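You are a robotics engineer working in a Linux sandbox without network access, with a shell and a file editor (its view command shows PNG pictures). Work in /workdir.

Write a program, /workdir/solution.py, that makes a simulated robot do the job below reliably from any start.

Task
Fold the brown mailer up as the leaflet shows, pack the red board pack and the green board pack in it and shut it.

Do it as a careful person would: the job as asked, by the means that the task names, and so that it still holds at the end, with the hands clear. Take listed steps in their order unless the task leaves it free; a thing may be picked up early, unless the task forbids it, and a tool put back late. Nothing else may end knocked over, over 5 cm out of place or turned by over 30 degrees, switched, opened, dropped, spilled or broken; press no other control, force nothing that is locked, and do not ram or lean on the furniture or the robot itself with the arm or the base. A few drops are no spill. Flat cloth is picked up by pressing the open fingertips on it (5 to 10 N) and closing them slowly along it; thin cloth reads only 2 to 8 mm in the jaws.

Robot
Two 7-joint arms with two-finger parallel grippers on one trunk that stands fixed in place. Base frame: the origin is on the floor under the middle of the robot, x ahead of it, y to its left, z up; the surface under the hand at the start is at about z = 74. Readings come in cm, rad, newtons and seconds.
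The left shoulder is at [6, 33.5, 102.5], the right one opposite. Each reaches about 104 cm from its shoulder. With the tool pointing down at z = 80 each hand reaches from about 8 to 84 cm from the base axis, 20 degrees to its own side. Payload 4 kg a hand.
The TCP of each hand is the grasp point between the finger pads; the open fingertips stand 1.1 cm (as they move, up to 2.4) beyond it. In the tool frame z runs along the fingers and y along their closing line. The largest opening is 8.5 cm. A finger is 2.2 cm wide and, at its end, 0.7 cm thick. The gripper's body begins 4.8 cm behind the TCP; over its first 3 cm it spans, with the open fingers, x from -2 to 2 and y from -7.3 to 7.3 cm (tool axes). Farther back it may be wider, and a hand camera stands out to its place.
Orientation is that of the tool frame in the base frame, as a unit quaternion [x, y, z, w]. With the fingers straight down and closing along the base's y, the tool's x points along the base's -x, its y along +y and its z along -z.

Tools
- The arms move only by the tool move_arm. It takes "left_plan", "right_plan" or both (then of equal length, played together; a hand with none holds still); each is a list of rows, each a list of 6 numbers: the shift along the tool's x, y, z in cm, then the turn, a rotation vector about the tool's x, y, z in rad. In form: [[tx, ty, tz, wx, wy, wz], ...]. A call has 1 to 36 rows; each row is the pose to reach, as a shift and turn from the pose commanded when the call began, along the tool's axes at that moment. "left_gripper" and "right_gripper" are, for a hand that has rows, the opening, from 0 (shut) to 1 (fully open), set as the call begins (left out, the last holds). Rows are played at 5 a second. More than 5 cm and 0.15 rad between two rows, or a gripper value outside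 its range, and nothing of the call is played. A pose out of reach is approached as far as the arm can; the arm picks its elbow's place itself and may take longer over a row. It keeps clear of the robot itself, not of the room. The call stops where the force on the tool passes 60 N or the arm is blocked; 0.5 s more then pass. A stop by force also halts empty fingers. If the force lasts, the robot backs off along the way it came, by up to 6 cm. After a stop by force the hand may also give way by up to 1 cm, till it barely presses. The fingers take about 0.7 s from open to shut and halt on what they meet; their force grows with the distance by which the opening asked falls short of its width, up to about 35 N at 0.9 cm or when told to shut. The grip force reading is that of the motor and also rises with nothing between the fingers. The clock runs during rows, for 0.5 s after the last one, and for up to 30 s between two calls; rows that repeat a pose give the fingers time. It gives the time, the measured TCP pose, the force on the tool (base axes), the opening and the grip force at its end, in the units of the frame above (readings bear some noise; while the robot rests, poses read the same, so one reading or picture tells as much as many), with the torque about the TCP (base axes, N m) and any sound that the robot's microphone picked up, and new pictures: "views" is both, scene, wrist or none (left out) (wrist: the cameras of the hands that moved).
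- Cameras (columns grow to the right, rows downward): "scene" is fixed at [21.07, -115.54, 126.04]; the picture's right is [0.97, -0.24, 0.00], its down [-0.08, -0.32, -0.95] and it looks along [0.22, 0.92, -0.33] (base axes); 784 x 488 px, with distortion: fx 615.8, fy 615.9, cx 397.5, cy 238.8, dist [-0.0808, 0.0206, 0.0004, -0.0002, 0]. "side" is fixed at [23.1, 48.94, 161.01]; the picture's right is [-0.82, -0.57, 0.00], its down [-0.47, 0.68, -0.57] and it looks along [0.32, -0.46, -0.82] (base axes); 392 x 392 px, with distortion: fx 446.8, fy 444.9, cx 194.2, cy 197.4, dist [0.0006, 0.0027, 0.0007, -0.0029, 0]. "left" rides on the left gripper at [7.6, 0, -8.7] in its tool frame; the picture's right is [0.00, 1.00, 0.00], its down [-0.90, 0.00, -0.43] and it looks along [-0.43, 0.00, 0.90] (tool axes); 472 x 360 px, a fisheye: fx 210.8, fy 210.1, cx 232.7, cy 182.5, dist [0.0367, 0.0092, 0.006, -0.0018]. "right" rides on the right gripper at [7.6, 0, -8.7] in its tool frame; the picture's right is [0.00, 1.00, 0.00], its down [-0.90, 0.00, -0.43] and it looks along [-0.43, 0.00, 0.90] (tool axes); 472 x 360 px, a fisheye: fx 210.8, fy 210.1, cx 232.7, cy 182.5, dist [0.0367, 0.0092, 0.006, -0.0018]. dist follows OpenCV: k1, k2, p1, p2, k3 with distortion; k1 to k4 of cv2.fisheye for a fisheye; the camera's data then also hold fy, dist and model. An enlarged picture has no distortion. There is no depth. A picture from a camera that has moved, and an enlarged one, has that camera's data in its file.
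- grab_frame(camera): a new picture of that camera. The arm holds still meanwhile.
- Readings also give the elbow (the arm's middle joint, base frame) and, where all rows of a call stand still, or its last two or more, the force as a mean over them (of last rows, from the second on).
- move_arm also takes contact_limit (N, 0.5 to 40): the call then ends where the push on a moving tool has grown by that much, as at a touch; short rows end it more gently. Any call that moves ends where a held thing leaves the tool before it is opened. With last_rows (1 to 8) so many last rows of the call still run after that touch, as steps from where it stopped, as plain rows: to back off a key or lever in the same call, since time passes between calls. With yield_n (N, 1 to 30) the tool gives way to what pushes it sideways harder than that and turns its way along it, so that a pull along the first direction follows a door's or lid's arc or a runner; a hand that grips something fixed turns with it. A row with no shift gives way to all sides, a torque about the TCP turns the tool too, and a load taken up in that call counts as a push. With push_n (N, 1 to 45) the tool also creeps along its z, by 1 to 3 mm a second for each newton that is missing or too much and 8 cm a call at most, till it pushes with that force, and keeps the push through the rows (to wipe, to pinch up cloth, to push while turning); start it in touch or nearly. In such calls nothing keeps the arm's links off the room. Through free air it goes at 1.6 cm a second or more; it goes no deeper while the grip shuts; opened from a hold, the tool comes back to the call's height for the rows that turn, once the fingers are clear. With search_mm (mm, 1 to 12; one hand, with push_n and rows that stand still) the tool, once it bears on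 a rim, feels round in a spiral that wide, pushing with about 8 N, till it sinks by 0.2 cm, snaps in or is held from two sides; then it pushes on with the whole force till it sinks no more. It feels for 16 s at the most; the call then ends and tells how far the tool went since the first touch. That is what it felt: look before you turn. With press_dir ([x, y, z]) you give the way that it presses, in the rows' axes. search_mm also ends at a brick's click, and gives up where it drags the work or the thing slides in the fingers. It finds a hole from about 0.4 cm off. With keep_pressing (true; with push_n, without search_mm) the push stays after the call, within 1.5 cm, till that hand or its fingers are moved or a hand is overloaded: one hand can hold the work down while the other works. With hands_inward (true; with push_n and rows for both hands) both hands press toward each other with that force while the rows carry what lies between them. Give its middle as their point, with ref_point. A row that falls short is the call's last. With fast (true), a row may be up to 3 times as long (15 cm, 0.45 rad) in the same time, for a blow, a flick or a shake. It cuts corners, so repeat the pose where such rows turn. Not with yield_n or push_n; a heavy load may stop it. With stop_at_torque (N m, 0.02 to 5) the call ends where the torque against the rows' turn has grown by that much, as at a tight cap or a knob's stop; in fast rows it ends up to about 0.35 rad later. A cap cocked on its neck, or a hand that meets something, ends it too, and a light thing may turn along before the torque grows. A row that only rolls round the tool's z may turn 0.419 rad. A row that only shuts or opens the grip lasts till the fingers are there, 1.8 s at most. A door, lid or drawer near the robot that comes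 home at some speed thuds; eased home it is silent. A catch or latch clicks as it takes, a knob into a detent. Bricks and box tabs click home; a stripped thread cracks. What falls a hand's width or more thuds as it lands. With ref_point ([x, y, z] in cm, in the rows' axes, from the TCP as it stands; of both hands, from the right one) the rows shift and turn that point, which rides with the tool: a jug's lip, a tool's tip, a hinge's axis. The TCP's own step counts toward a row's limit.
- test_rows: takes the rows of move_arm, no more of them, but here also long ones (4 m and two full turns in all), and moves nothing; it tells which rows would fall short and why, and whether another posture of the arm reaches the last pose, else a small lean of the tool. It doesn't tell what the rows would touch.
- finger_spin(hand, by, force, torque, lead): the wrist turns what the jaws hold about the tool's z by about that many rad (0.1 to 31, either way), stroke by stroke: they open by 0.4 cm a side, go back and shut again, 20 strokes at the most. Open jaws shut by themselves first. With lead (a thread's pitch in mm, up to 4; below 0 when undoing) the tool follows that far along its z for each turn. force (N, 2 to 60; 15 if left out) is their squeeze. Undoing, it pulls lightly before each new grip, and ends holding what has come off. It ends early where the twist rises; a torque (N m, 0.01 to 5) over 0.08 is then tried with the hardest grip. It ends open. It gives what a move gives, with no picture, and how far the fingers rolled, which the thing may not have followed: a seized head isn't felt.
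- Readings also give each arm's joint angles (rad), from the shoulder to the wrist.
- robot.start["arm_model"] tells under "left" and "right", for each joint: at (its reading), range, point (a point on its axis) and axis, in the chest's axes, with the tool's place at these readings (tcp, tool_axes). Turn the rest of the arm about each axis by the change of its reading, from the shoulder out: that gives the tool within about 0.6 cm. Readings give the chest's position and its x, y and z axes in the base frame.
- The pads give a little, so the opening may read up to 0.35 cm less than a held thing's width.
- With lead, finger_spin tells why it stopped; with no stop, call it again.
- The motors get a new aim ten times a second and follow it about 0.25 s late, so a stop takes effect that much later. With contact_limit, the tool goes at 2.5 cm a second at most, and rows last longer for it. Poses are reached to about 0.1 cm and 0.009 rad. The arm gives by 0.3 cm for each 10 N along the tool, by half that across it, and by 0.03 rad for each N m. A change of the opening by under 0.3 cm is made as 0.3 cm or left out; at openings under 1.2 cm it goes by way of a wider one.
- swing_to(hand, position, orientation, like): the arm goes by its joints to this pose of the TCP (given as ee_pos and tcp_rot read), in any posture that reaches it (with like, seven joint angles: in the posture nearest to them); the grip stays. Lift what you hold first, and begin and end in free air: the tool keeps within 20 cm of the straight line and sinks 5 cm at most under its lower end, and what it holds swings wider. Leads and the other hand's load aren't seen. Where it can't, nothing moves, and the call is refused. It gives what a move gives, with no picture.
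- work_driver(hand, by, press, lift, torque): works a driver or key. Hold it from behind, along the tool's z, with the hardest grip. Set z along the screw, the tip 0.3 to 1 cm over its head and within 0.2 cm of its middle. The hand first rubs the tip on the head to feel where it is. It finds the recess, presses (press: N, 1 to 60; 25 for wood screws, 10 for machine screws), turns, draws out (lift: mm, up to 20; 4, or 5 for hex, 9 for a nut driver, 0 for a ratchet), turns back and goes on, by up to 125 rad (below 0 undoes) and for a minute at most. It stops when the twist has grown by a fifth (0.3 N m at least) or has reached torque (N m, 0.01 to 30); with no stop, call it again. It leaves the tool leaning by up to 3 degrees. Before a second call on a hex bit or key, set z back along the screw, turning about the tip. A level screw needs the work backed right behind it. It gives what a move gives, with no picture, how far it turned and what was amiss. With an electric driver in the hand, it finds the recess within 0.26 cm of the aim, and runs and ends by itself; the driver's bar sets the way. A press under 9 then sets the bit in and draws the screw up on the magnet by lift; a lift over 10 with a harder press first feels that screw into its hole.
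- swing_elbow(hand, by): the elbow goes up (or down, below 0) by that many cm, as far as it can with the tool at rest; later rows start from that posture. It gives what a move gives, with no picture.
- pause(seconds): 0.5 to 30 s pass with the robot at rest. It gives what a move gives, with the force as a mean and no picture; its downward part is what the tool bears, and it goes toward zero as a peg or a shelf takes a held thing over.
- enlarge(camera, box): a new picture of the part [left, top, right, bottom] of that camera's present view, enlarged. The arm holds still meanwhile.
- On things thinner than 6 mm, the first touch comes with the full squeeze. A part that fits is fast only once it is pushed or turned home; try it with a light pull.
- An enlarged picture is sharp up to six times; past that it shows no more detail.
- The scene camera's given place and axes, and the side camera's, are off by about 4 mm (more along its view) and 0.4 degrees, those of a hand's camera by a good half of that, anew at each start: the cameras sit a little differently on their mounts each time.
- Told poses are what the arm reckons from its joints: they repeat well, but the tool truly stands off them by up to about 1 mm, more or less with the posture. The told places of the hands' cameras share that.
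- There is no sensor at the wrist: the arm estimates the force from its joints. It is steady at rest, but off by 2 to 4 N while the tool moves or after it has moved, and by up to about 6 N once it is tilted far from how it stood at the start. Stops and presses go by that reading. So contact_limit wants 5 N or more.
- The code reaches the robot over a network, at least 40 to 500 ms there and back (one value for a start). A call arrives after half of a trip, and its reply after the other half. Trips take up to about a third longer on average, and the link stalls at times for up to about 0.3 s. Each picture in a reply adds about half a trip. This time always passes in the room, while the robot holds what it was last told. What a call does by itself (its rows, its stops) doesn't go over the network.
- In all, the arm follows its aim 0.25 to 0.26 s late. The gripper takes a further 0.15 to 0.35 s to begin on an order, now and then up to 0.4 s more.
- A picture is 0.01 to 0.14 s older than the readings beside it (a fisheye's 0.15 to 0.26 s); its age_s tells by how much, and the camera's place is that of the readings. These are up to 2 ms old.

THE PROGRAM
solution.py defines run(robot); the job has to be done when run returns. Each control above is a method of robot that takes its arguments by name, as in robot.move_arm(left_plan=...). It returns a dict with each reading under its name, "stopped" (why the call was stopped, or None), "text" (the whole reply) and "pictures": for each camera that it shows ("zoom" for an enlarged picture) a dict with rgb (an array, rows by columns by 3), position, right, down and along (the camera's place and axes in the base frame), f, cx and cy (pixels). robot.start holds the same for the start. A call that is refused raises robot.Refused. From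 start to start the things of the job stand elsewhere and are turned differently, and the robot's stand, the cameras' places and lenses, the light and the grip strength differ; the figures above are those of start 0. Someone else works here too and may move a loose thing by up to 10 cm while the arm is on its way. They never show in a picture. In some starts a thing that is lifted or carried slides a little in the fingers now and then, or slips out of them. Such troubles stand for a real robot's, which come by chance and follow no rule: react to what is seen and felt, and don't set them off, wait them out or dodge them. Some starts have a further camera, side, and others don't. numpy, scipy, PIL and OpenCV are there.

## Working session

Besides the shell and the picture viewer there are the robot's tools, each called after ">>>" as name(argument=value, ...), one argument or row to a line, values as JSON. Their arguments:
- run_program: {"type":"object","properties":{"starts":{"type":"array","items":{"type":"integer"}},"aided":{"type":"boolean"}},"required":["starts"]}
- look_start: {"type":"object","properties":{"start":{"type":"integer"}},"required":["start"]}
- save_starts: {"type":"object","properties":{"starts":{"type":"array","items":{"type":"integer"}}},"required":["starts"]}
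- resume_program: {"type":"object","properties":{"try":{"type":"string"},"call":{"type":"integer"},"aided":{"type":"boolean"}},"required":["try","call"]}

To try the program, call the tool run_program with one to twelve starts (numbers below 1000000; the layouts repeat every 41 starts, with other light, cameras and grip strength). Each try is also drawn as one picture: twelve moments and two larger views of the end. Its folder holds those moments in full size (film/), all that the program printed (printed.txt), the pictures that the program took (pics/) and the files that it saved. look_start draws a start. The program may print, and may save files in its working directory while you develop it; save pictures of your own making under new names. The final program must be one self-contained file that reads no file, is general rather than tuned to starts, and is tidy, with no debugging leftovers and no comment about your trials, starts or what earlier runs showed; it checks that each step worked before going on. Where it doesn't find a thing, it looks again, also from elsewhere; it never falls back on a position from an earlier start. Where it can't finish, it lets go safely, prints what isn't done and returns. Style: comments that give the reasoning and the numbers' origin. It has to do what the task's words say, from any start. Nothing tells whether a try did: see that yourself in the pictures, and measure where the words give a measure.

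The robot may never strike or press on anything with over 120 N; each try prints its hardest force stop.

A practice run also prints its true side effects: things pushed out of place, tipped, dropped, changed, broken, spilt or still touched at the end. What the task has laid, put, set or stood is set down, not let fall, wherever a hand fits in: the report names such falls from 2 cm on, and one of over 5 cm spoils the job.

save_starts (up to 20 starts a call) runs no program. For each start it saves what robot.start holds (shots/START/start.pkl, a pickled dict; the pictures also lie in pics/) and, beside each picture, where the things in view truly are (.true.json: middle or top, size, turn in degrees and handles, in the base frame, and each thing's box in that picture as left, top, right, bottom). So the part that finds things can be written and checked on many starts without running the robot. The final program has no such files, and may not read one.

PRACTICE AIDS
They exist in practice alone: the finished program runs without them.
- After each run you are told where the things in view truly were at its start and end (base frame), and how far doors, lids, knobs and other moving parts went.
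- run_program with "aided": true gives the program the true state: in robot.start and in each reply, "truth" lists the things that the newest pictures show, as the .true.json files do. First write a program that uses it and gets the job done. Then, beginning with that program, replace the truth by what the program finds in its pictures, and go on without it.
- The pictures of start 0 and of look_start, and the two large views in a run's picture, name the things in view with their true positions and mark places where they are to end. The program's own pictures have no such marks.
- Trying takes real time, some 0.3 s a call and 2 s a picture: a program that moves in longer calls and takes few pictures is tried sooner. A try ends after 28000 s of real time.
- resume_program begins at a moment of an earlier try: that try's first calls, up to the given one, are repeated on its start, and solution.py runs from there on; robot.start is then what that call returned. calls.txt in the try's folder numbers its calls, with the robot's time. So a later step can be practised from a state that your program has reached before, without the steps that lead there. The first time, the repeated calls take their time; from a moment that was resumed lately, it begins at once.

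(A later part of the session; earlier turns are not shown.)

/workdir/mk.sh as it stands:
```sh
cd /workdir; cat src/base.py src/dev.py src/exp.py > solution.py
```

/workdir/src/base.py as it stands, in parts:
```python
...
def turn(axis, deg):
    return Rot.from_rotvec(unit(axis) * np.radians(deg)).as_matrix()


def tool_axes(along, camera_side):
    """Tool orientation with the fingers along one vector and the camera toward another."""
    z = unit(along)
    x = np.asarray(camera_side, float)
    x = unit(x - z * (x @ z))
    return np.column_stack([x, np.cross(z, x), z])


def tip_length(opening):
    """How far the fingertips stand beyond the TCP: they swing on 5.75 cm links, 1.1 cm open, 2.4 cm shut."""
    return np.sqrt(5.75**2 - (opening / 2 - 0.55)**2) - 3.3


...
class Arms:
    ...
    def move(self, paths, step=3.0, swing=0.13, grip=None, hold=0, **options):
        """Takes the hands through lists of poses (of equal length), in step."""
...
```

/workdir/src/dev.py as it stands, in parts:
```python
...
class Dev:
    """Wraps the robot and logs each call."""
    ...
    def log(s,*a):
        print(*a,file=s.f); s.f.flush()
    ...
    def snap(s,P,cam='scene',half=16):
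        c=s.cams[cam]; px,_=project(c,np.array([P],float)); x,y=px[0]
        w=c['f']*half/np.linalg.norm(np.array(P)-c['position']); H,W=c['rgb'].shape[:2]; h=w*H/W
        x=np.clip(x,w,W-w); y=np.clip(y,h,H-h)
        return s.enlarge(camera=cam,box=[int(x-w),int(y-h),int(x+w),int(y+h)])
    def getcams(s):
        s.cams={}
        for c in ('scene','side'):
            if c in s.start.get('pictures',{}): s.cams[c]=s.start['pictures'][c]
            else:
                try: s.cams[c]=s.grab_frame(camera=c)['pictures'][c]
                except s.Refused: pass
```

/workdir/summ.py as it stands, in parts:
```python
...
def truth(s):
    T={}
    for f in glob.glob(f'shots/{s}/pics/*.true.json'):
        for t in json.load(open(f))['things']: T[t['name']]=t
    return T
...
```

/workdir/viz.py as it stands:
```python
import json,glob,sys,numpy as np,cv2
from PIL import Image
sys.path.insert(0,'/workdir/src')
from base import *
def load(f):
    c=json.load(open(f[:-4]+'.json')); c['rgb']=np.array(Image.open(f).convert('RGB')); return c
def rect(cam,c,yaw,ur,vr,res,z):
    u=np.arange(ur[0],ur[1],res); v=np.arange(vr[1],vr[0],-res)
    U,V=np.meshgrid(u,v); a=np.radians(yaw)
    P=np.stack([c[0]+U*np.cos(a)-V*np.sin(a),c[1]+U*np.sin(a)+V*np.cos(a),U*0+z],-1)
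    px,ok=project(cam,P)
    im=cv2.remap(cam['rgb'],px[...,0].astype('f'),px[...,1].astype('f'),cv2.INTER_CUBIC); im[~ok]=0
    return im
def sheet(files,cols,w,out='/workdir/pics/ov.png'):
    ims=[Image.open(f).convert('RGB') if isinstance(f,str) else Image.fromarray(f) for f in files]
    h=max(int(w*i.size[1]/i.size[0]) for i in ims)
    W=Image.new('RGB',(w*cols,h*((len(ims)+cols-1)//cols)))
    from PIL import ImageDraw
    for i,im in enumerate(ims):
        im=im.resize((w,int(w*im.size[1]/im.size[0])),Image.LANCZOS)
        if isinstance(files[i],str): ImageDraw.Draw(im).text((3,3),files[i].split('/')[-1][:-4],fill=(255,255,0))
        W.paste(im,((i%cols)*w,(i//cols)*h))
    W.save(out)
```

>>> run_program(
  starts=[0],
  aided=true,
)

```text
start 0: the program ran to its end; ended at 54 s after 30 calls; force stops 0; side effects: pk box is still touched; picture: runs/004_start0/film.png
truly, at the start (base frame, cm): brown mailer middle [47.8, -4.2, 74.1], turned -96.0 degrees; red board pack middle [43.7, 27.6, 75.0], turned 54.0 degrees; brown mailer inside top [48.2, -4.2, 74.2], turned -96.0 degrees; green board pack middle [41.0, -28.1, 75.0], turned -8.0 degrees; brown mailer right inner wall middle [46.0, -20.4, 74.1], turned to 0.0 degrees (shut 90.0, open 0.0); brown mailer right wall top middle [46.3, -17.9, 74.1], turned to 0.0 degrees (shut 90.0, open 0.0); brown mailer right outer wall middle [46.6, -15.3, 74.1], turned to -0.0 degrees (shut 90.0, open 0.0); brown mailer right back ear middle [54.4, -16.0, 74.1], turned to 0.0 degrees (shut 90.0, open 0.0); brown mailer right front ear middle [38.9, -14.3, 74.1], turned to -0.0 degrees (shut 90.0, open 0.0); brown mailer right lid wing middle [62.7, -15.6, 74.1], turned to 0.0 degrees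 (shut 90.0, open 0.0); brown mailer back wall middle [55.7, -5.0, 74.1], turned to -0.0 degrees (shut 90.0, open 0.0); brown mailer left inner wall middle [49.6, 12.0, 74.1], turned to 0.0 degrees (shut 90.0, open 0.0); brown mailer left front ear middle [41.3, 7.6, 74.1], turned to -0.0 degrees (shut 90.0, open 0.0); brown mailer left wall top middle [49.3, 9.5, 74.1], turned to 0.0 degrees (shut 90.0, open 0.0); brown mailer left outer wall middle [49.0, 7.0, 74.1], turned to -0.0 degrees (shut 90.0, open 0.0); brown mailer front wall middle [40.0, -3.3, 74.1], turned to 0.0 degrees (shut 90.0, open 0.0)
truly, at the end (base frame, cm): brown mailer middle [48.0, -4.3, 74.1], turned -95.0 degrees; red board pack middle [43.7, 27.6, 75.0], turned 54.0 degrees; brown mailer inside top [48.4, -4.3, 74.2], turned -95.0 degrees; green board pack middle [41.0, -28.1, 75.0], turned -8.0 degrees; brown mailer left outer wall middle [49.0, 6.9, 74.1], turned to 0.0 degrees (shut 90.0, open 0.0); brown mailer front wall middle [40.1, -3.5, 74.2], turned to 1.3 degrees (shut 90.0, open 0.0); brown mailer left back ear middle [56.8, 6.0, 74.1], turned to 0.0 degrees (shut 90.0, open 0.0); brown mailer left wall top middle [49.3, 9.5, 74.1], turned to -0.0 degrees (shut 90.0, open 0.0); brown mailer back wall middle [55.9, -5.0, 74.1], turned to 0.0 degrees (shut 90.0, open 0.0); brown mailer right front ear middle [39.2, -14.5, 74.1], turned to 0.0 degrees (shut 90.0, open 0.0); brown mailer left inner wall middle [49.5, 12.0, 74.1], turned to -0.0 degrees (shut 90.0, open 0.0); brown mailer left front ear middle [41.2, 7.4, 74.1], turned to 0.0 degrees (shut 90.0, open 0.0); brown mailer left lid wing middle [64.9, 4.0, 74.1], turned to 0.0 degrees (shut 90.0, open 0.0); brown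 mailer right outer wall middle [47.0, -15.4, 74.1], turned to -0.0 degrees (shut 90.0, open 0.0); brown mailer lid middle [63.7, -5.7, 74.1], turned to -0.0 degrees (shut 90.0, open 0.0); brown mailer right wall top middle [46.8, -18.0, 74.1], turned to -0.0 degrees (shut 90.0, open 0.0)
truly, parts that move: brown mailer right inner wall turns from 90 (shut) to 0 (open) degrees: 0 at the start, 0 to 0 on the way, 0 at the end; brown mailer right wall top turns from 90 (shut) to 0 (open) degrees: 0 at the start, 0 to 0 on the way, -0 at the end; brown mailer right outer wall turns from 90 (shut) to 0 (open) degrees: -0 at the start, -0 to -0 on the way, -0 at the end; brown mailer right back ear turns from 90 (shut) to 0 (open) degrees: 0 at the start, 0 to 0 on the way, 0 at the end; brown mailer right front ear turns from 90 (shut) to 0 (open) degrees: -0 at the start, -0 to -0 on the way, 0 at the end; brown mailer right lid wing turns from 90 (shut) to 0 (open) degrees: 0 at the start, 0 to 0 on the way, 0 at the end; brown mailer back wall turns from 90 (shut) to 0 (open) degrees: -0 at the start, -0 to -0 on the way, 0 at the end; brown mailer left inner wall turns from 90 (shut) to 0 (open) degrees: 0 at the start, 0 to 0 on the way, -0 at the end
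```

```bash
cd /workdir; d=$(ls -d runs/* | tail -1); ls $d; cat $d/log.txt
```

```text
calls.txt
film
film.png
log.txt
pics
printed.txt
solution.py
truth.jsonl
0 star  L[44.3,12.4,104.1] f[0,0,0] o8.5 R[49.7,-22.0,97.6] f[0,0,0] o8.5 | [47.8,-4.2,74.1] y-96 t0 
1 move  L[48.0,15.0,100.0] f[-1,0,0] o0.0 R[49.7,-22.0,97.6] f[0,0,0] o8.5 | [47.8,-4.2,74.1] y-96 t0 
2 move  L[48.0,15.0,100.0] f[0,0,0] o0.0 R[49.7,-22.0,97.6] f[0,0,0] o8.5 | [47.8,-4.2,74.1] y-96 t0 
3 move  L[48.0,15.0,100.0] f[0,0,0] o0.0 R[49.7,-22.0,97.6] f[0,0,0] o8.5 | [47.8,-4.2,74.1] y-96 t0 
4 move  L[50.9,2.4,77.7] f[1,1,0] o0.0 R[49.7,-22.0,97.6] f[0,0,-1] o8.5 | [47.8,-4.2,74.1] y-96 t0 
5 move hold L[51.0,2.4,76.8] f[0,1,2] o0.0 R[49.7,-22.0,97.6] f[0,0,-1] o8.5 | [47.8,-4.2,74.1] y-96 t0  stopped in row 11 (left hand): the force on the tool changed by as much as was asked; the commanded pose now lies on the row's line, as far along as the tool got
6 move hold L[51.0,2.4,76.8] f[0,0,2] o0.0 R[49.7,-22.0,97.6] f[0,0,-1] o8.5 | [47.8,-4.2,74.1] y-96 t0 
7 move right L[51.0,2.4,76.8] f[0,0,2] o0.0 R[35.4,-6.8,77.4] f[-2,-1,0] o0.0 | [47.8,-4.2,74.1] y-96 t0 
8 move right L[51.0,2.4,76.8] f[0,0,2] o0.0 R[35.3,-6.8,76.8] f[-1,-1,0] o0.0 | [47.8,-4.2,74.1] y-96 t0 
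9 move right L[51.0,2.4,76.8] f[0,0,2] o0.0 R[35.4,-6.8,76.7] f[-1,-1,0] o0.0 | [47.8,-4.2,74.1] y-96 t0 
10 move right L[51.0,2.4,76.8] f[0,0,2] o0.0 R[35.3,-6.8,76.6] f[0,-1,0] o0.0 | [47.8,-4.2,74.1] y-96 t0 
11 move right L[51.0,2.4,76.8] f[0,0,2] o0.0 R[35.3,-6.8,76.4] f[0,0,0] o0.0 | [47.8,-4.2,74.1] y-96 t0 
12 move right L[51.0,2.4,76.8] f[0,0,2] o0.0 R[35.4,-6.8,76.4] f[0,0,1] o0.0 | [47.8,-4.2,74.1] y-96 t0 
13 move right L[51.0,2.4,76.8] f[0,0,2] o0.0 R[35.8,-6.9,76.4] f[0,0,0] o0.0 | [47.8,-4.2,74.1] y-96 t0 
14 move right L[51.0,2.4,76.8] f[0,0,2] o0.0 R[36.0,-6.8,76.4] f[0,0,-2] o0.0 | [47.8,-4.2,74.1] y-96 t0 
15 move right L[51.0,2.4,76.8] f[0,0,2] o0.0 R[36.1,-6.9,76.4] f[-2,-1,-1] o0.0 | [47.8,-4.2,74.1] y-96 t0 
16 move right L[51.0,2.4,76.8] f[1,0,2] o0.0 R[36.2,-6.9,76.4] f[-2,-1,-1] o0.0 | [47.9,-4.2,74.1] y-96 t0 
17 move right L[51.0,2.4,76.7] f[0,1,2] o0.0 R[36.2,-6.9,76.4] f[-2,-1,-1] o0.0 | [48.0,-4.2,74.1] y-96 t0 
19 move right L[51.0,2.4,76.7] f[1,0,2] o0.0 R[36.3,-7.0,76.6] f[-2,-1,-2] o0.0 | [48.0,-4.3,74.1] y-95 t0 F1
20 move right L[51.0,2.4,76.7] f[1,0,2] o0.0 R[36.3,-6.9,76.9] f[0,-1,-1] o0.0 | [48.0,-4.3,74.1] y-95 t0 F1
21 move right L[51.0,2.4,76.7] f[1,0,2] o0.0 R[36.4,-6.9,77.2] f[0,0,-1] o0.0 | [48.0,-4.3,74.1] y-95 t0 F1
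22 move right L[51.0,2.4,76.7] f[1,0,2] o0.0 R[36.5,-6.9,77.6] f[0,-2,-1] o0.0 | [48.0,-4.3,74.1] y-95 t0 F1
23 move right L[51.0,2.4,76.7] f[1,0,2] o0.0 R[36.6,-7.0,77.9] f[0,-1,-1] o0.0 | [48.0,-4.3,74.1] y-95 t0 F1
24 move right L[51.0,2.4,76.7] f[1,0,2] o0.0 R[36.9,-7.0,77.9] f[0,-1,-1] o0.0 | [48.0,-4.3,74.1] y-95 t0 F1
25 move right L[51.0,2.4,76.7] f[1,0,2] o0.0 R[37.6,-7.1,77.9] f[0,-2,-1] o0.0 | [48.0,-4.3,74.1] y-95 t0 F1
26 move right L[51.0,2.4,76.7] f[1,0,2] o0.0 R[38.5,-7.2,77.9] f[-1,-2,1] o0.0 | [48.0,-4.3,74.1] y-95 t0 F1
28 move release L[51.0,2.4,76.7] f[1,0,2] o0.0 R[35.4,-6.9,78.0] f[-1,0,0] o0.0 | [48.0,-4.3,74.1] y-95 t0 F1
29 paus release L[51.0,2.4,76.7] f[0,0,2] o0.0 R[35.4,-6.9,77.9] f[-1,0,0] o0.0 | [48.0,-4.3,74.1] y-95 t0 F1
```

```bash
cd /workdir; cat > z.py <<'E'
from viz import *
import sys
# usage: z.py [run|-] [cols] [width] [first] [last]
a=sys.argv[1:]
d=sorted(glob.glob('runs/*'))[-1] if not a or a[0]=='-' else glob.glob(f'runs/{int(a[0]):03d}_*')[0]
f=sorted(glob.glob(d+'/pics/*zoom.png'))
cols=int(a[1]) if len(a)>1 else 3; w=int(a[2]) if len(a)>2 else 500
if len(a)>3: f=f[int(a[3]):int(a[4]) if len(a)>4 else None]
print(d,len(f)); sheet(f,cols,w)
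E
cat > lg <<'E'
#!/bin/bash
cd /workdir; if [ -z "$1" -o "$1" = - ]; then d=$(ls -d runs/* | sort -t/ -k2 -n | tail -1); else d=$(ls -d runs/$(printf %03d $1)_*); fi; cat $d/log.txt | sed 's/; the commanded pose now lies.*got//; s/the force on the tool changed by as much as was asked/CONTACT/'
E
chmod +x lg
cat > src/exp.py <<'E'
class Frame:
    def __init__(s,c,yaw): s.o=np.array(c,float); s.R=turn([0,0,1],yaw)
    def pose(s,P,R,q): return (s.o+s.R@(np.array(P,float)-R@np.array(q,float)), s.R@R)
def run(robot):
    robot=Dev(robot); robot.getcams()
    A=Arms(robot); B=Frame([47.8,-4.2,74],-96.3)
    robot.tag='hold'
    p,R=A.pose['left']
    for dz in (0.2,0.4,0.6): A.move({'left':[(p-[0,0,dz],R)]},hold=2)
    RR=tool_axes([0,0,-1],[0,-1,0])
    q=[-1.1,0,2.42]
    robot.tag='right'
    for z in (0,-0.1,-0.2,-0.3,-0.05):
        A.move({'right':[B.pose([-1.8,-11,z],RR,q)]},hold=2)
    for v in (-10.5,-10.2,-10.1,-10.0):
        A.move({'right':[B.pose([-1.8,v,-0.05],RR,q)]},hold=2)
    robot.snap([42,-6,76])
    r=4.4
    for a in (3,6,10,15,20,30,45,60):
        A.move({'right':[B.pose([-1.8,-5.6-r*np.cos(np.radians(a)),min(r*np.sin(np.radians(a)),1.5)],RR,q)]},hold=1,step=0.3)
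    robot.snap([42,-6,76])
    robot.tag='release'
    A.move({'right':[B.pose([-1.8,-11,1.5],RR,q)]},hold=3,step=0.5)
    robot.pause(seconds=3)
    robot.snap([42,-6,76])
E
sh mk.sh
```

```text
(no output)
```

>>> resume_program(
  try="004_start0",
  call=7,
  aided=true,
)

```text
start 0: the program ran to its end; ended at 58 s after 27 calls; force stops 0; side effects: pk box is still touched; picture: runs/005_start0/film.png
truly, at the start (base frame, cm): brown mailer middle [47.8, -4.2, 74.1], turned -96.0 degrees; red board pack middle [43.7, 27.6, 75.0], turned 54.0 degrees; brown mailer inside top [48.2, -4.2, 74.2], turned -96.0 degrees; green board pack middle [41.0, -28.1, 75.0], turned -8.0 degrees; brown mailer right inner wall middle [46.0, -20.4, 74.1], turned to 0.0 degrees (shut 90.0, open 0.0); brown mailer right wall top middle [46.3, -17.9, 74.1], turned to 0.0 degrees (shut 90.0, open 0.0); brown mailer right outer wall middle [46.6, -15.3, 74.1], turned to -0.0 degrees (shut 90.0, open 0.0); brown mailer right back ear middle [54.4, -16.0, 74.1], turned to 0.0 degrees (shut 90.0, open 0.0); brown mailer right front ear middle [38.9, -14.3, 74.1], turned to -0.0 degrees (shut 90.0, open 0.0); brown mailer right lid wing middle [62.7, -15.6, 74.1], turned to 0.0 degrees (shut 90.0, open 0.0); brown mailer back wall middle [55.7, -5.0, 74.1], turned to -0.0 degrees (shut 90.0, open 0.0); brown mailer left inner wall middle [49.6, 12.0, 74.1], turned to 0.0 degrees (shut 90.0, open 0.0); brown mailer left front ear middle [41.3, 7.6, 74.1], turned to -0.0 degrees (shut 90.0, open 0.0); brown mailer left wall top middle [49.3, 9.5, 74.1], turned to 0.0 degrees (shut 90.0, open 0.0); brown mailer left outer wall middle [49.0, 7.0, 74.1],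 turned to -0.0 degrees (shut 90.0, open 0.0); brown mailer front wall middle [40.0, -3.3, 74.1], turned to 0.0 degrees (shut 90.0, open 0.0)
truly, at the end (base frame, cm): brown mailer middle [48.0, -4.2, 74.1], turned -96.0 degrees; red board pack middle [43.7, 27.6, 75.0], turned 54.0 degrees; brown mailer inside top [48.4, -4.3, 74.2], turned -96.0 degrees; green board pack middle [41.0, -28.1, 75.0], turned -8.0 degrees; brown mailer left outer wall middle [49.1, 6.9, 74.1], turned to 0.0 degrees (shut 90.0, open 0.0); brown mailer front wall middle [40.1, -3.4, 74.1], turned to -0.0 degrees (shut 90.0, open 0.0); brown mailer left back ear middle [56.8, 5.9, 74.1], turned to 0.0 degrees (shut 90.0, open 0.0); brown mailer left wall top middle [49.4, 9.5, 74.1], turned to -0.0 degrees (shut 90.0, open 0.0); brown mailer back wall middle [55.9, -5.1, 74.1], turned to 0.0 degrees (shut 90.0, open 0.0); brown mailer left inner wall middle [49.6, 12.0, 74.1], turned to -0.0 degrees (shut 90.0, open 0.0); brown mailer left front ear middle [41.3, 7.5, 74.1], turned to 0.0 degrees (shut 90.0, open 0.0); brown mailer left lid wing middle [64.9, 3.8, 74.1], turned to 0.0 degrees (shut 90.0, open 0.0); brown mailer right front ear middle [39.1, -14.4, 74.1], turned to -0.0 degrees (shut 90.0, open 0.0); brown mailer lid middle [63.7, -5.9, 74.1], turned to -0.0 degrees (shut 90.0, open 0.0); brown mailer right outer wall middle [46.8, -15.4, 74.1], turned to -0.0 degrees (shut 90.0, open 0.0); brown mailer right back ear middle [54.6, -16.0, 74.1], turned to -0.0 degrees (shut 90.0, open 0.0)
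truly, parts that move: brown mailer right inner wall turns from 90 (shut) to 0 (open) degrees: 0 at the start, 0 to 0 on the way, 0 at the end; brown mailer right wall top turns from 90 (shut) to 0 (open) degrees: 0 at the start, 0 to 0 on the way, -0 at the end; brown mailer right outer wall turns from 90 (shut) to 0 (open) degrees: -0 at the start, -0 to -0 on the way, -0 at the end; brown mailer right back ear turns from 90 (shut) to 0 (open) degrees: 0 at the start, 0 to 0 on the way, -0 at the end; brown mailer right front ear turns from 90 (shut) to 0 (open) degrees: -0 at the start, -0 to -0 on the way, -0 at the end; brown mailer right lid wing turns from 90 (shut) to 0 (open) degrees: 0 at the start, 0 to 0 on the way, 0 at the end; brown mailer back wall turns from 90 (shut) to 0 (open) degrees: -0 at the start, -0 to -0 on the way, 0 at the end; brown mailer left inner wall turns from 90 (shut) to 0 (open) degrees: 0 at the start, 0 to 0 on the way, -0 at the end
```

```bash
cd /workdir; ./lg; python3 z.py
```

```text
0 star  L[51.0,2.4,76.7] f[0,0,2] o0.0 R[35.4,-6.8,77.4] f[-2,-1,0] o0.0 | [47.8,-4.2,74.1] y-96 t0 
3 move hold L[51.0,2.4,76.7] f[0,1,4] o0.0 R[35.4,-6.8,77.4] f[-2,-1,0] o0.0 | [47.8,-4.2,74.1] y-96 t0 
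4 move hold L[51.0,2.4,76.6] f[-1,2,8] o0.0 R[35.4,-6.8,77.4] f[-2,-2,0] o0.0 | [47.8,-4.2,74.1] y-96 t0 
5 move hold L[51.0,2.4,76.6] f[-2,2,12] o0.0 R[35.4,-6.8,77.4] f[-2,-1,0] o0.0 | [47.8,-4.2,74.1] y-96 t0 
6 move right L[51.0,2.4,76.6] f[-2,2,11] o0.0 R[35.9,-1.0,76.5] f[0,-2,1] o0.0 | [47.8,-4.2,74.1] y-96 t0 
7 move right L[51.0,2.4,76.6] f[-2,2,11] o0.0 R[36.0,-1.1,76.4] f[-1,-1,1] o0.0 | [47.8,-4.2,74.1] y-96 t0 
8 move right L[51.0,2.4,76.6] f[-2,2,11] o0.0 R[36.0,-1.0,76.4] f[1,-1,2] o0.0 | [47.8,-4.2,74.1] y-96 t0 
9 move right L[51.0,2.4,76.6] f[-2,2,11] o0.0 R[36.0,-1.0,76.4] f[0,-2,6] o0.0 | [47.8,-4.2,74.1] y-96 t0 
10 move right L[51.0,2.4,76.6] f[-2,2,11] o0.0 R[36.0,-1.0,76.5] f[0,-1,0] o0.0 | [47.8,-4.2,74.1] y-96 t0 
11 move right L[51.0,2.4,76.6] f[-2,2,11] o0.0 R[36.4,-1.2,76.5] f[0,-2,1] o0.0 | [47.8,-4.2,74.1] y-96 t0 
12 move right L[51.0,2.4,76.6] f[-2,2,11] o0.0 R[36.7,-1.1,76.5] f[-1,-1,1] o0.0 | [47.8,-4.2,74.1] y-96 t0 
13 move right L[51.0,2.4,76.6] f[-2,2,11] o0.0 R[36.7,-1.1,76.5] f[-3,-1,1] o0.0 | [47.8,-4.2,74.1] y-96 t0 
14 move right L[51.0,2.4,76.6] f[-2,2,11] o0.0 R[36.7,-1.1,76.5] f[-4,0,1] o0.0 | [47.9,-4.2,74.1] y-96 t0 
16 move right L[51.0,2.4,76.6] f[-1,2,10] o0.0 R[36.8,-1.2,76.7] f[-5,-3,0] o0.0 | [47.9,-4.2,74.1] y-96 t0 F3
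17 move right L[51.0,2.4,76.6] f[-1,2,11] o0.0 R[36.8,-1.2,76.9] f[-4,-2,0] o0.0 | [47.9,-4.2,74.1] y-96 t0 F5
18 move right L[51.1,2.4,76.6] f[-1,2,11] o0.0 R[36.9,-1.2,77.2] f[-4,-1,-1] o0.0 | [47.9,-4.2,74.1] y-96 t0 F8
19 move right L[51.1,2.4,76.6] f[-1,1,11] o0.0 R[37.1,-1.2,77.7] f[0,-1,0] o0.0 | [48.0,-4.2,74.1] y-96 t0 
20 move right L[51.1,2.4,76.6] f[-1,1,11] o0.0 R[37.2,-1.2,78.0] f[0,-2,0] o0.0 | [48.0,-4.2,74.1] y-96 t0 
21 move right L[51.1,2.4,76.6] f[-1,1,11] o0.0 R[37.5,-1.2,78.0] f[0,-2,0] o0.0 | [48.0,-4.2,74.1] y-96 t0 
22 move right L[51.1,2.4,76.6] f[-1,1,11] o0.0 R[38.3,-1.3,78.0] f[0,-1,0] o0.0 | [48.0,-4.2,74.1] y-96 t0 
23 move right L[51.1,2.4,76.6] f[-1,1,11] o0.0 R[39.1,-1.4,78.0] f[-1,0,0] o0.0 | [48.0,-4.2,74.1] y-96 t0 
25 move release L[51.1,2.4,76.6] f[-1,1,11] o0.0 R[35.9,-1.1,78.0] f[-1,-1,0] o0.0 | [48.0,-4.2,74.1] y-96 t0 
26 paus release L[51.1,2.4,76.6] f[-1,1,11] o0.0 R[35.9,-1.1,78.0] f[-1,-1,0] o0.0 | [48.0,-4.2,74.1] y-96 t0 
runs/005_start0 3
```

View /workdir/pics/ov.png

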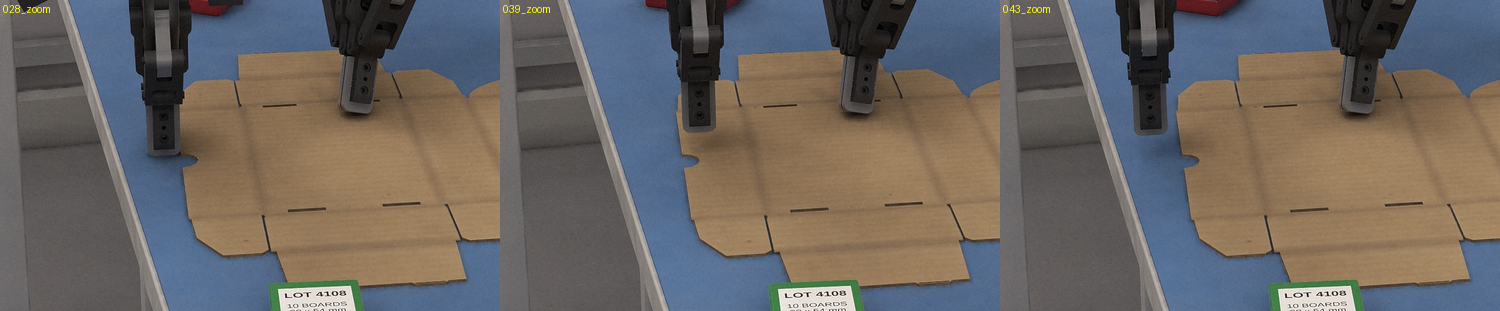

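```bash
cd /workdir; cat > src/exp.py <<'E'
class Frame:
    def __init__(s,c,yaw): s.o=np.array(c,float); s.R=turn([0,0,1],yaw)
    def pose(s,P,R,q): return (s.o+s.R@(np.array(P,float)-R@np.array(q,float)), s.R@R)
sin=lambda a:np.sin(np.radians(a)); cos=lambda a:np.cos(np.radians(a))
def run(robot):
    robot=Dev(robot); robot.getcams()
    A=Arms(robot); B=Frame([47.8,-4.2,74],-96.3)
    robot.tag='hold'
    p,R=A.pose['left']
    A.move({'left':[(p-[0,0,0.8],R)]})
    o=6; q=[0,-o/2,tip_length(o)]; U=4
    def P(v,z,ph): return B.pose([U,v,z],tool_axes([0,sin(ph),-cos(ph)],[-1,0,0]),q)
    def E(th,ph,s,r=4.45): return P(-5.6-r*cos(th)+s*sin(ph),max(0.08+r*sin(th)-s*cos(ph),0.75*sin(ph)-0.1),ph)
    def C(th,ph,r=3): return P(-5.6-r*cos(th)-0.08*sin(th),0.08+r*sin(th)-0.08*cos(th),ph)
    robot.tag='right'
    A.move({'right':[(A.pose['right'][0]+[0,0,2],A.pose['right'][1]),P(-10.8,3,3)]},grip={'right':o})
    A.move({'right':[P(-10.8,0.5,3),P(-10.8,-0.1,3)]},step=0.5,hold=1)
    A.move({'right':[P(-10.05,-0.1,3)]},step=0.2,hold=1)
    robot.tag='scoop'
    A.move({'right':[E(3,6,.12),E(6,12,.12),E(10,19,.12),E(14,26,.12),E(18,33,.15),E(23,35,.3),E(30,35,.7)]},hold=1)
    robot.snap([42,-6,76])
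    for a in (30,60,90,110,130,150):
        robot.tag=f'bend{a}'
        if a>30: A.move({'right':[C(t,float(np.clip(95-t,0,35))) for t in range(max(20,a-110),a+1,10)]},hold=1)
        if a in(90,130): robot.snap([42,-6,76])
        robot.tag='release'
        A.move({'right':[C(t,float(np.clip(95-t,0,35))) for t in range(a,max(9,a-91),-10)]},hold=1)
    robot.pause(seconds=5)
    robot.snap([42,-6,76])
E
sh mk.sh
```

```text
(no output)
```

>>> resume_program(
  try="004_start0",
  call=7,
  aided=true,
)

```text
start 0: the program ran to its end; ended at 76 s after 23 calls; force stops 0; side effects: pk box is still touched; picture: runs/006_start0/film.png
truly, at the start (base frame, cm): brown mailer middle [47.8, -4.2, 74.1], turned -96.0 degrees; red board pack middle [43.7, 27.6, 75.0], turned 54.0 degrees; brown mailer inside top [48.2, -4.2, 74.2], turned -96.0 degrees; green board pack middle [41.0, -28.1, 75.0], turned -8.0 degrees; brown mailer right inner wall middle [46.0, -20.4, 74.1], turned to 0.0 degrees (shut 90.0, open 0.0); brown mailer right wall top middle [46.3, -17.9, 74.1], turned to 0.0 degrees (shut 90.0, open 0.0); brown mailer right outer wall middle [46.6, -15.3, 74.1], turned to -0.0 degrees (shut 90.0, open 0.0); brown mailer right back ear middle [54.4, -16.0, 74.1], turned to 0.0 degrees (shut 90.0, open 0.0); brown mailer right front ear middle [38.9, -14.3, 74.1], turned to -0.0 degrees (shut 90.0, open 0.0); brown mailer right lid wing middle [62.7, -15.6, 74.1], turned to 0.0 degrees (shut 90.0, open 0.0); brown mailer back wall middle [55.7, -5.0, 74.1], turned to -0.0 degrees (shut 90.0, open 0.0); brown mailer left inner wall middle [49.6, 12.0, 74.1], turned to 0.0 degrees (shut 90.0, open 0.0); brown mailer left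 front ear middle [41.3, 7.6, 74.1], turned to -0.0 degrees (shut 90.0, open 0.0); brown mailer left wall top middle [49.3, 9.5, 74.1], turned to 0.0 degrees (shut 90.0, open 0.0); brown mailer left outer wall middle [49.0, 7.0, 74.1], turned to -0.0 degrees (shut 90.0, open 0.0); brown mailer front wall middle [40.0, -3.3, 74.1], turned to 0.0 degrees (shut 90.0, open 0.0)
truly, at the end (base frame, cm): brown mailer middle [47.9, -4.3, 74.1], turned -96.0 degrees; red board pack middle [43.7, 27.6, 75.0], turned 54.0 degrees; brown mailer inside top [48.3, -4.3, 74.2], turned -96.0 degrees; green board pack middle [41.0, -28.1, 75.0], turned -8.0 degrees; brown mailer left outer wall middle [49.1, 6.9, 74.1], turned to 0.0 degrees (shut 90.0, open 0.0); brown mailer left back ear middle [56.8, 5.9, 74.1], turned to 0.0 degrees (shut 90.0, open 0.0); brown mailer front wall middle [40.1, -3.4, 74.1], turned to 1.0 degrees (shut 90.0, open 0.0); brown mailer left wall top middle [49.4, 9.4, 74.1], turned to -0.0 degrees (shut 90.0, open 0.0); brown mailer back wall middle [55.8, -5.1, 74.1], turned to 0.0 degrees (shut 90.0, open 0.0); brown mailer right front ear middle [39.0, -14.4, 74.1], turned to -0.0 degrees (shut 90.0, open 0.0); brown mailer left inner wall middle [49.7, 12.0, 74.1], turned to -0.0 degrees (shut 90.0, open 0.0); brown mailer right outer wall middle [46.8, -15.4, 74.1], turned to -0.0 degrees (shut 90.0, open 0.0); brown mailer left front ear middle [41.3, 7.5, 74.1], turned to 0.0 degrees (shut 90.0, open 0.0); brown mailer right wall top middle [46.5, -18.0, 74.1], turned to -0.0 degrees (shut 90.0, open 0.0); brown mailer left lid wing middle [64.9, 3.7, 74.1], turned to 0.0 degrees (shut 90.0, open 0.0); brown mailer right inner wall middle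 [46.2, -20.5, 74.1], turned to -0.0 degrees (shut 90.0, open 0.0)
truly, parts that move: brown mailer right inner wall turns from 90 (shut) to 0 (open) degrees: 0 at the start, 0 to 0 on the way, -0 at the end; brown mailer right wall top turns from 90 (shut) to 0 (open) degrees: 0 at the start, 0 to 0 on the way, -0 at the end; brown mailer right outer wall turns from 90 (shut) to 0 (open) degrees: -0 at the start, -0 to -0 on the way, -0 at the end; brown mailer right back ear turns from 90 (shut) to 0 (open) degrees: 0 at the start, 0 to 0 on the way, -0 at the end; brown mailer right front ear turns from 90 (shut) to 0 (open) degrees: -0 at the start, -0 to -0 on the way, -0 at the end; brown mailer right lid wing turns from 90 (shut) to 0 (open) degrees: 0 at the start, 0 to 0 on the way, 0 at the end; brown mailer back wall turns from 90 (shut) to 0 (open) degrees: -0 at the start, -0 to -0 on the way, 0 at the end; brown mailer left inner wall turns from 90 (shut) to 0 (open) degrees: 0 at the start, 0 to 0 on the way, -0 at the end
```

```bash
cd /workdir; ./lg; python3 z.py - 4 390
```

```text
0 star  L[51.0,2.4,76.7] f[0,0,2] o0.0 R[35.4,-6.8,77.4] f[-2,-1,0] o0.0 | [47.8,-4.2,74.1] y-96 t0 
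3 move hold L[51.0,2.4,76.6] f[-3,3,14] o0.0 R[35.3,-6.8,77.4] f[-2,-1,0] o0.0 | [47.8,-4.2,74.1] y-96 t0 
4 move right L[51.0,2.4,76.6] f[-3,2,15] o0.0 R[39.5,-7.2,79.2] f[-1,1,0] o6.04 | [47.8,-4.2,74.1] y-96 t0 
5 move right L[51.0,2.4,76.6] f[-3,3,15] o0.0 R[39.5,-7.3,76.1] f[0,-1,0] o6.04 | [47.8,-4.2,74.1] y-96 t0 
6 move right L[51.0,2.4,76.6] f[-3,2,14] o0.0 R[40.1,-7.4,76.0] f[-3,0,-1] o6.08 | [47.8,-4.2,74.1] y-96 t0 
7 move scoop L[51.0,2.4,76.6] f[-2,2,14] o0.0 R[39.6,-7.3,79.1] f[-2,-2,-1] o6.04 | [47.9,-4.2,74.1] y-96 t0 F1
9 move release L[51.0,2.4,76.6] f[-2,2,14] o0.0 R[40.2,-7.4,77.9] f[-2,-1,1] o6.04 | [47.9,-4.2,74.1] y-96 t0 F1
10 move bend60 L[51.0,2.4,76.6] f[-2,2,14] o0.0 R[41.6,-7.5,80.0] f[-2,-2,-1] o6.04 | [47.9,-4.2,74.1] y-96 t0 F1
11 move release L[51.0,2.4,76.6] f[-2,2,14] o0.0 R[40.1,-7.3,78.0] f[-2,0,1] o6.04 | [47.9,-4.2,74.1] y-96 t0 F1
12 move bend90 L[51.0,2.4,76.6] f[-2,2,14] o0.0 R[44.5,-7.8,79.3] f[-2,1,-1] o6.04 | [47.9,-4.2,74.1] y-96 t0 F1
14 move release L[51.0,2.4,76.6] f[-2,2,14] o0.0 R[40.2,-7.4,77.9] f[-2,-3,1] o6.04 | [47.9,-4.2,74.1] y-96 t0 F1
15 move bend110 L[51.1,2.4,76.6] f[-2,2,14] o0.0 R[45.6,-8.0,78.9] f[-2,1,0] o6.04 | [47.9,-4.2,74.1] y-96 t0 F1
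16 move release L[51.1,2.4,76.6] f[-2,2,14] o0.0 R[40.3,-7.4,78.4] f[-3,-2,0] o6.04 | [47.9,-4.2,74.1] y-96 t0 F1
17 move bend130 L[51.1,2.4,76.6] f[-2,1,14] o0.0 R[46.6,-8.1,78.5] f[-2,-1,1] o6.04 | [47.9,-4.2,74.1] y-96 t0 F1
19 move release L[51.1,2.4,76.6] f[-1,1,14] o0.0 R[40.8,-7.5,79.3] f[-2,-3,-1] o6.04 | [47.9,-4.2,74.1] y-96 t0 F1
20 move bend150 L[51.1,2.4,76.6] f[-1,1,14] o0.0 R[47.3,-8.2,77.7] f[0,-1,1] o6.04 | [47.9,-4.2,74.1] y-96 t0 F1
21 move release L[51.1,2.4,76.6] f[-1,1,14] o0.0 R[41.5,-7.5,80.0] f[-1,-2,-1] o6.04 | [47.9,-4.2,74.1] y-96 t0 F1
22 paus release L[51.1,2.4,76.6] f[-1,1,14] o0.0 R[41.5,-7.5,80.0] f[-1,-2,-1] o6.04 | [47.9,-4.3,74.1] y-96 t0 F1
runs/006_start0 4
```

View /workdir/pics/ov.png

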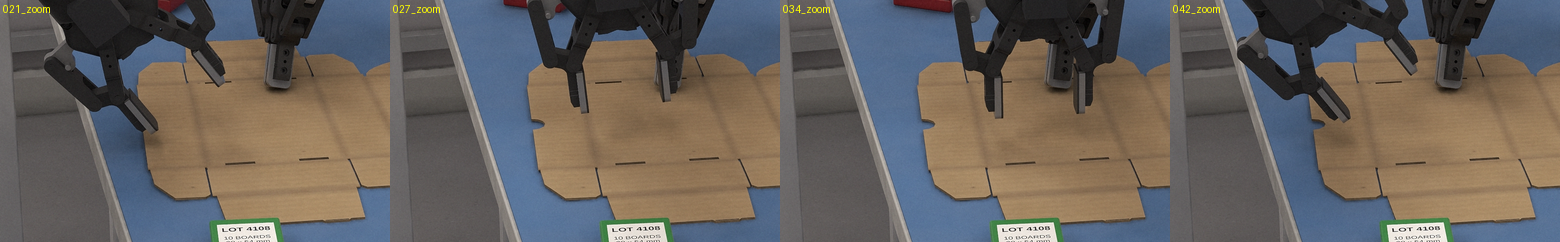

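```bash
cd /workdir; cat >> src/dev.py <<'E'

class Frame:
    def __init__(s,c,yaw): s.o=np.array(c,float); s.yaw=yaw; s.R=turn([0,0,1],yaw)
    def pose(s,P,R,q): return (s.o+s.R@(np.array(P,float)-R@np.array(q,float)), s.R@R)
    def at(s,P): return s.o+s.R@np.array(P,float)
sin=lambda a:np.sin(np.radians(a)); cos=lambda a:np.cos(np.radians(a))
def true_frame(robot):
    T={t['name'][13:]:t for t in robot.last['truth'] if t['name'].startswith('brown mailer')}
    a=[];b=[]
    if '' in T: a.append((0,0)); b.append(T['']['centre'][:2])
    if 'inside' in T: a.append((0,0.4)); b.append(T['inside']['top'][:2])
    for k,p in (('front wall',(0,-5.6)),('back wall',(0,5.62)),('left outer wall',(-8.84,0)),('right outer wall',(8.84,0))):
        if k in T: a.append(p); b.append(T[k]['pivot'][:2])
    for k,p in (('left wall top',(-13.53,0)),('right wall top',(13.53,0)),('left inner wall',(-14.01,0)),('right inner wall',(14.01,0)),('lid',(0,10.3))):
        if k in T and abs(T[k]['pivot'][2]-74.1)<0.15: a.append(p); b.append(T[k]['pivot'][:2])
    a=np.array(a,float);b=np.array(b,float); ca=a.mean(0);cb=b.mean(0)
    za=(a-ca)@[1,1j]; zb=(b-cb)@[1,1j]; w=(zb*za.conj()).sum()
    if '' in T: w+=30*np.exp(1j*np.radians(T['']['yaw']))
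    w/=abs(w); c=cb@[1,1j]-w*(ca@[1,1j])
    return Frame([c.real,c.imag,74],np.degrees(np.angle(w)))
E
cat > src/exp.py <<'E'
def run(robot):
    robot=Dev(robot); robot.getcams()
    A=Arms(robot)
    robot.tag='hold'
    p,R=A.pose['left']
    A.move({'left':[(p-[0,0,1.3],R)]})
    F=lambda: robot.truth['brown mailer front wall']['now']
    U=-2
    for name,x,q,ph,dl,n in (('side',[0,-1,0],[-1.1,0,2.42],0,.3,5),('side',[0,-1,0],[-1.1,0,2.42],0,.6,5),('side-in',[0,-1,0],[-1.1,0,2.42],-3,.6,2),('back',[-1,0,0],[0,0.75,2.42],-2,.5,4)):
        B=true_frame(robot)
        if name=='back': U=3
        def P(v,z): return B.pose([U,v,z],tool_axes([0,sin(ph),-cos(ph)],x),q)
        robot.tag=f'{name}{dl}'
        A.move({'right':[P(-10.8,2),P(-10.8,0.3),P(-10.7,-0.22),P(-10.5,-0.22),P(-10.23+dl,-0.22)]},hold=1)
        r=4.63-dl
        A.move({'right':[P(-5.6-r*cos(t),4.63*sin(t)-0.15) for t in np.linspace(0,22,n+1)[1:]]})
        A.move({'right':[P(-11,1.8)]},hold=1)
        if F()>3:
            A.move({'right':[P(-11,3),P(-8.5,3),P(-8.5,0.0),P(-8.5,0),P(-8.5,2)]},hold=1)
    robot.tag='slide'
    A.move({'right':[P(-16,3)]},grip={'right':6})
    B=true_frame(robot)
    A.move({'left':[(p-[0,0,0.5],R),(p-[0,0,0.5]+B.R@[0,-4.5,0],R),(p-[0,0,0.9]+B.R@[0,-4.5,0],R)]},step=1)
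    B=true_frame(robot)
    o=6; q=[0,-o/2,tip_length(o)]; U=3
    def P(v,z,ph): return B.pose([U,v,z],tool_axes([0,sin(ph),-cos(ph)],[-1,0,0]),q)
    def C(th,r=3.5): return P(-5.6-r*cos(th)-0.08*sin(th),0.08+r*sin(th)-0.08*cos(th),float(np.clip(95-th,0,45)))
    A.move({'right':[P(-12,2,45),P(-12,-0.6,45),P(-9.7,-0.6,45),P(-9.7,0.8,45),C(20),C(30)]},step=1)
    robot.snap([42,-6,76])
    for a in (30,60,90,110,130,150):
        robot.tag=f'bend{a}'
        if a>30: A.move({'right':[C(t) for t in np.arange(a,low,-15)[::-1]]},hold=2)
        if F()<5: break
        if a in(90,130): robot.snap([42,-6,76])
        robot.tag='release'
        low=max(8,a-75)
        A.move({'right':[C(t) for t in np.linspace(a,low,5)]},hold=2)
    robot.pause(seconds=3)
    robot.snap([42,-6,76])
E
sh mk.sh
```

```text
(no output)
```

>>> resume_program(
  try="004_start0",
  call=7,
  aided=true,
)

```text
start 0: the program ran to its end; ended at 99 s after 36 calls; force stops 0; side effects: pk box is still touched; picture: runs/007_start0/film.png
truly, at the start (base frame, cm): brown mailer middle [47.8, -4.2, 74.1], turned -96.0 degrees; red board pack middle [43.7, 27.6, 75.0], turned 54.0 degrees; brown mailer inside top [48.2, -4.2, 74.2], turned -96.0 degrees; green board pack middle [41.0, -28.1, 75.0], turned -8.0 degrees; brown mailer right inner wall middle [46.0, -20.4, 74.1], turned to 0.0 degrees (shut 90.0, open 0.0); brown mailer right wall top middle [46.3, -17.9, 74.1], turned to 0.0 degrees (shut 90.0, open 0.0); brown mailer right outer wall middle [46.6, -15.3, 74.1], turned to -0.0 degrees (shut 90.0, open 0.0); brown mailer right back ear middle [54.4, -16.0, 74.1], turned to 0.0 degrees (shut 90.0, open 0.0); brown mailer right front ear middle [38.9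, -14.3, 74.1], turned to -0.0 degrees (shut 90.0, open 0.0); brown mailer right lid wing middle [62.7, -15.6, 74.1], turned to 0.0 degrees (shut 90.0, open 0.0); brown mailer back wall middle [55.7, -5.0, 74.1], turned to -0.0 degrees (shut 90.0, open 0.0); brown mailer left inner wall middle [49.6, 12.0, 74.1], turned to 0.0 degrees (shut 90.0, open 0.0); brown mailer left front ear middle [41.3, 7.6, 74.1], turned to -0.0 degrees (shut 90.0, open 0.0); brown mailer left wall top middle [49.3, 9.5, 74.1], turned to 0.0 degrees (shut 90.0, open 0.0); brown mailer left outer wall middle [49.0, 7.0, 74.1], turned to -0.0 degrees (shut 90.0, open 0.0); brown mailer front wall middle [40.0, -3.3, 74.1], turned to 0.0 degrees (shut 90.0, open 0.0)
truly, at the end (base frame, cm): brown mailer middle [49.0, -4.2, 74.1], turned -90.0 degrees; red board pack middle [43.7, 27.6, 75.0], turned 54.0 degrees; brown mailer inside top [49.4, -4.2, 74.2], turned -90.0 degrees; green board pack middle [41.0, -28.1, 75.0], turned -8.0 degrees; brown mailer left outer wall middle [48.9, 7.0, 74.1], turned to 0.1 degrees (shut 90.0, open 0.0); brown mailer front wall middle [41.1, -4.3, 74.4], turned to 7.4 degrees (shut 90.0, open 0.0); brown mailer left wall top middle [48.9, 9.5, 74.1], turned to -0.0 degrees (shut 90.0, open 0.0); brown mailer left front ear middle [41.1, 6.7, 74.4], turned to 0.0 degrees (shut 90.0, open 0.0); brown mailer left inner wall middle [48.9, 12.1, 74.1], turned to -0.0 degrees (shut 90.0, open 0.0); brown mailer right front ear middle [41.3, -15.3, 74.4], turned to -0.0 degrees (shut 90.0, open 0.0); brown mailer left back ear middle [56.7, 6.8, 74.1], turned to 0.1 degrees (shut 90.0, open 0.0); brown mailer right outer wall middle [49.1, -15.4, 74.1],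 turned to 0.2 degrees (shut 90.0, open 0.0); brown mailer back wall middle [57.0, -4.2, 74.1], turned to 0.1 degrees (shut 90.0, open 0.0); brown mailer right wall top middle [49.1, -18.0, 74.1], turned to -0.0 degrees (shut 90.0, open 0.0); brown mailer right inner wall middle [49.1, -20.6, 74.1], turned to -0.0 degrees (shut 90.0, open 0.0); brown mailer right back ear middle [56.9, -15.2, 74.1], turned to 0.0 degrees (shut 90.0, open 0.0)
truly, parts that move: brown mailer right inner wall turns from 90 (shut) to 0 (open) degrees: 0 at the start, 0 to 0 on the way, -0 at the end; brown mailer right wall top turns from 90 (shut) to 0 (open) degrees: 0 at the start, 0 to 0 on the way, -0 at the end; brown mailer right outer wall turns from 90 (shut) to 0 (open) degrees: -0 at the start, -0 to 0.3 on the way, 0.2 at the end; brown mailer right back ear turns from 90 (shut) to 0 (open) degrees: 0 at the start, 0 to 0 on the way, 0 at the end; brown mailer right front ear turns from 90 (shut) to 0 (open) degrees: -0 at the start, -0 to -0 on the way, -0 at the end; brown mailer right lid wing turns from 90 (shut) to 0 (open) degrees: 0 at the start, 0 to 0 on the way, 0 at the end; brown mailer back wall turns from 90 (shut) to 0 (open) degrees: -0 at the start, -0 to 0.1 on the way, 0.1 at the end; brown mailer left inner wall turns from 90 (shut) to 0 (open) degrees: 0 at the start, 0 to 0 on the way, -0 at the end
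```

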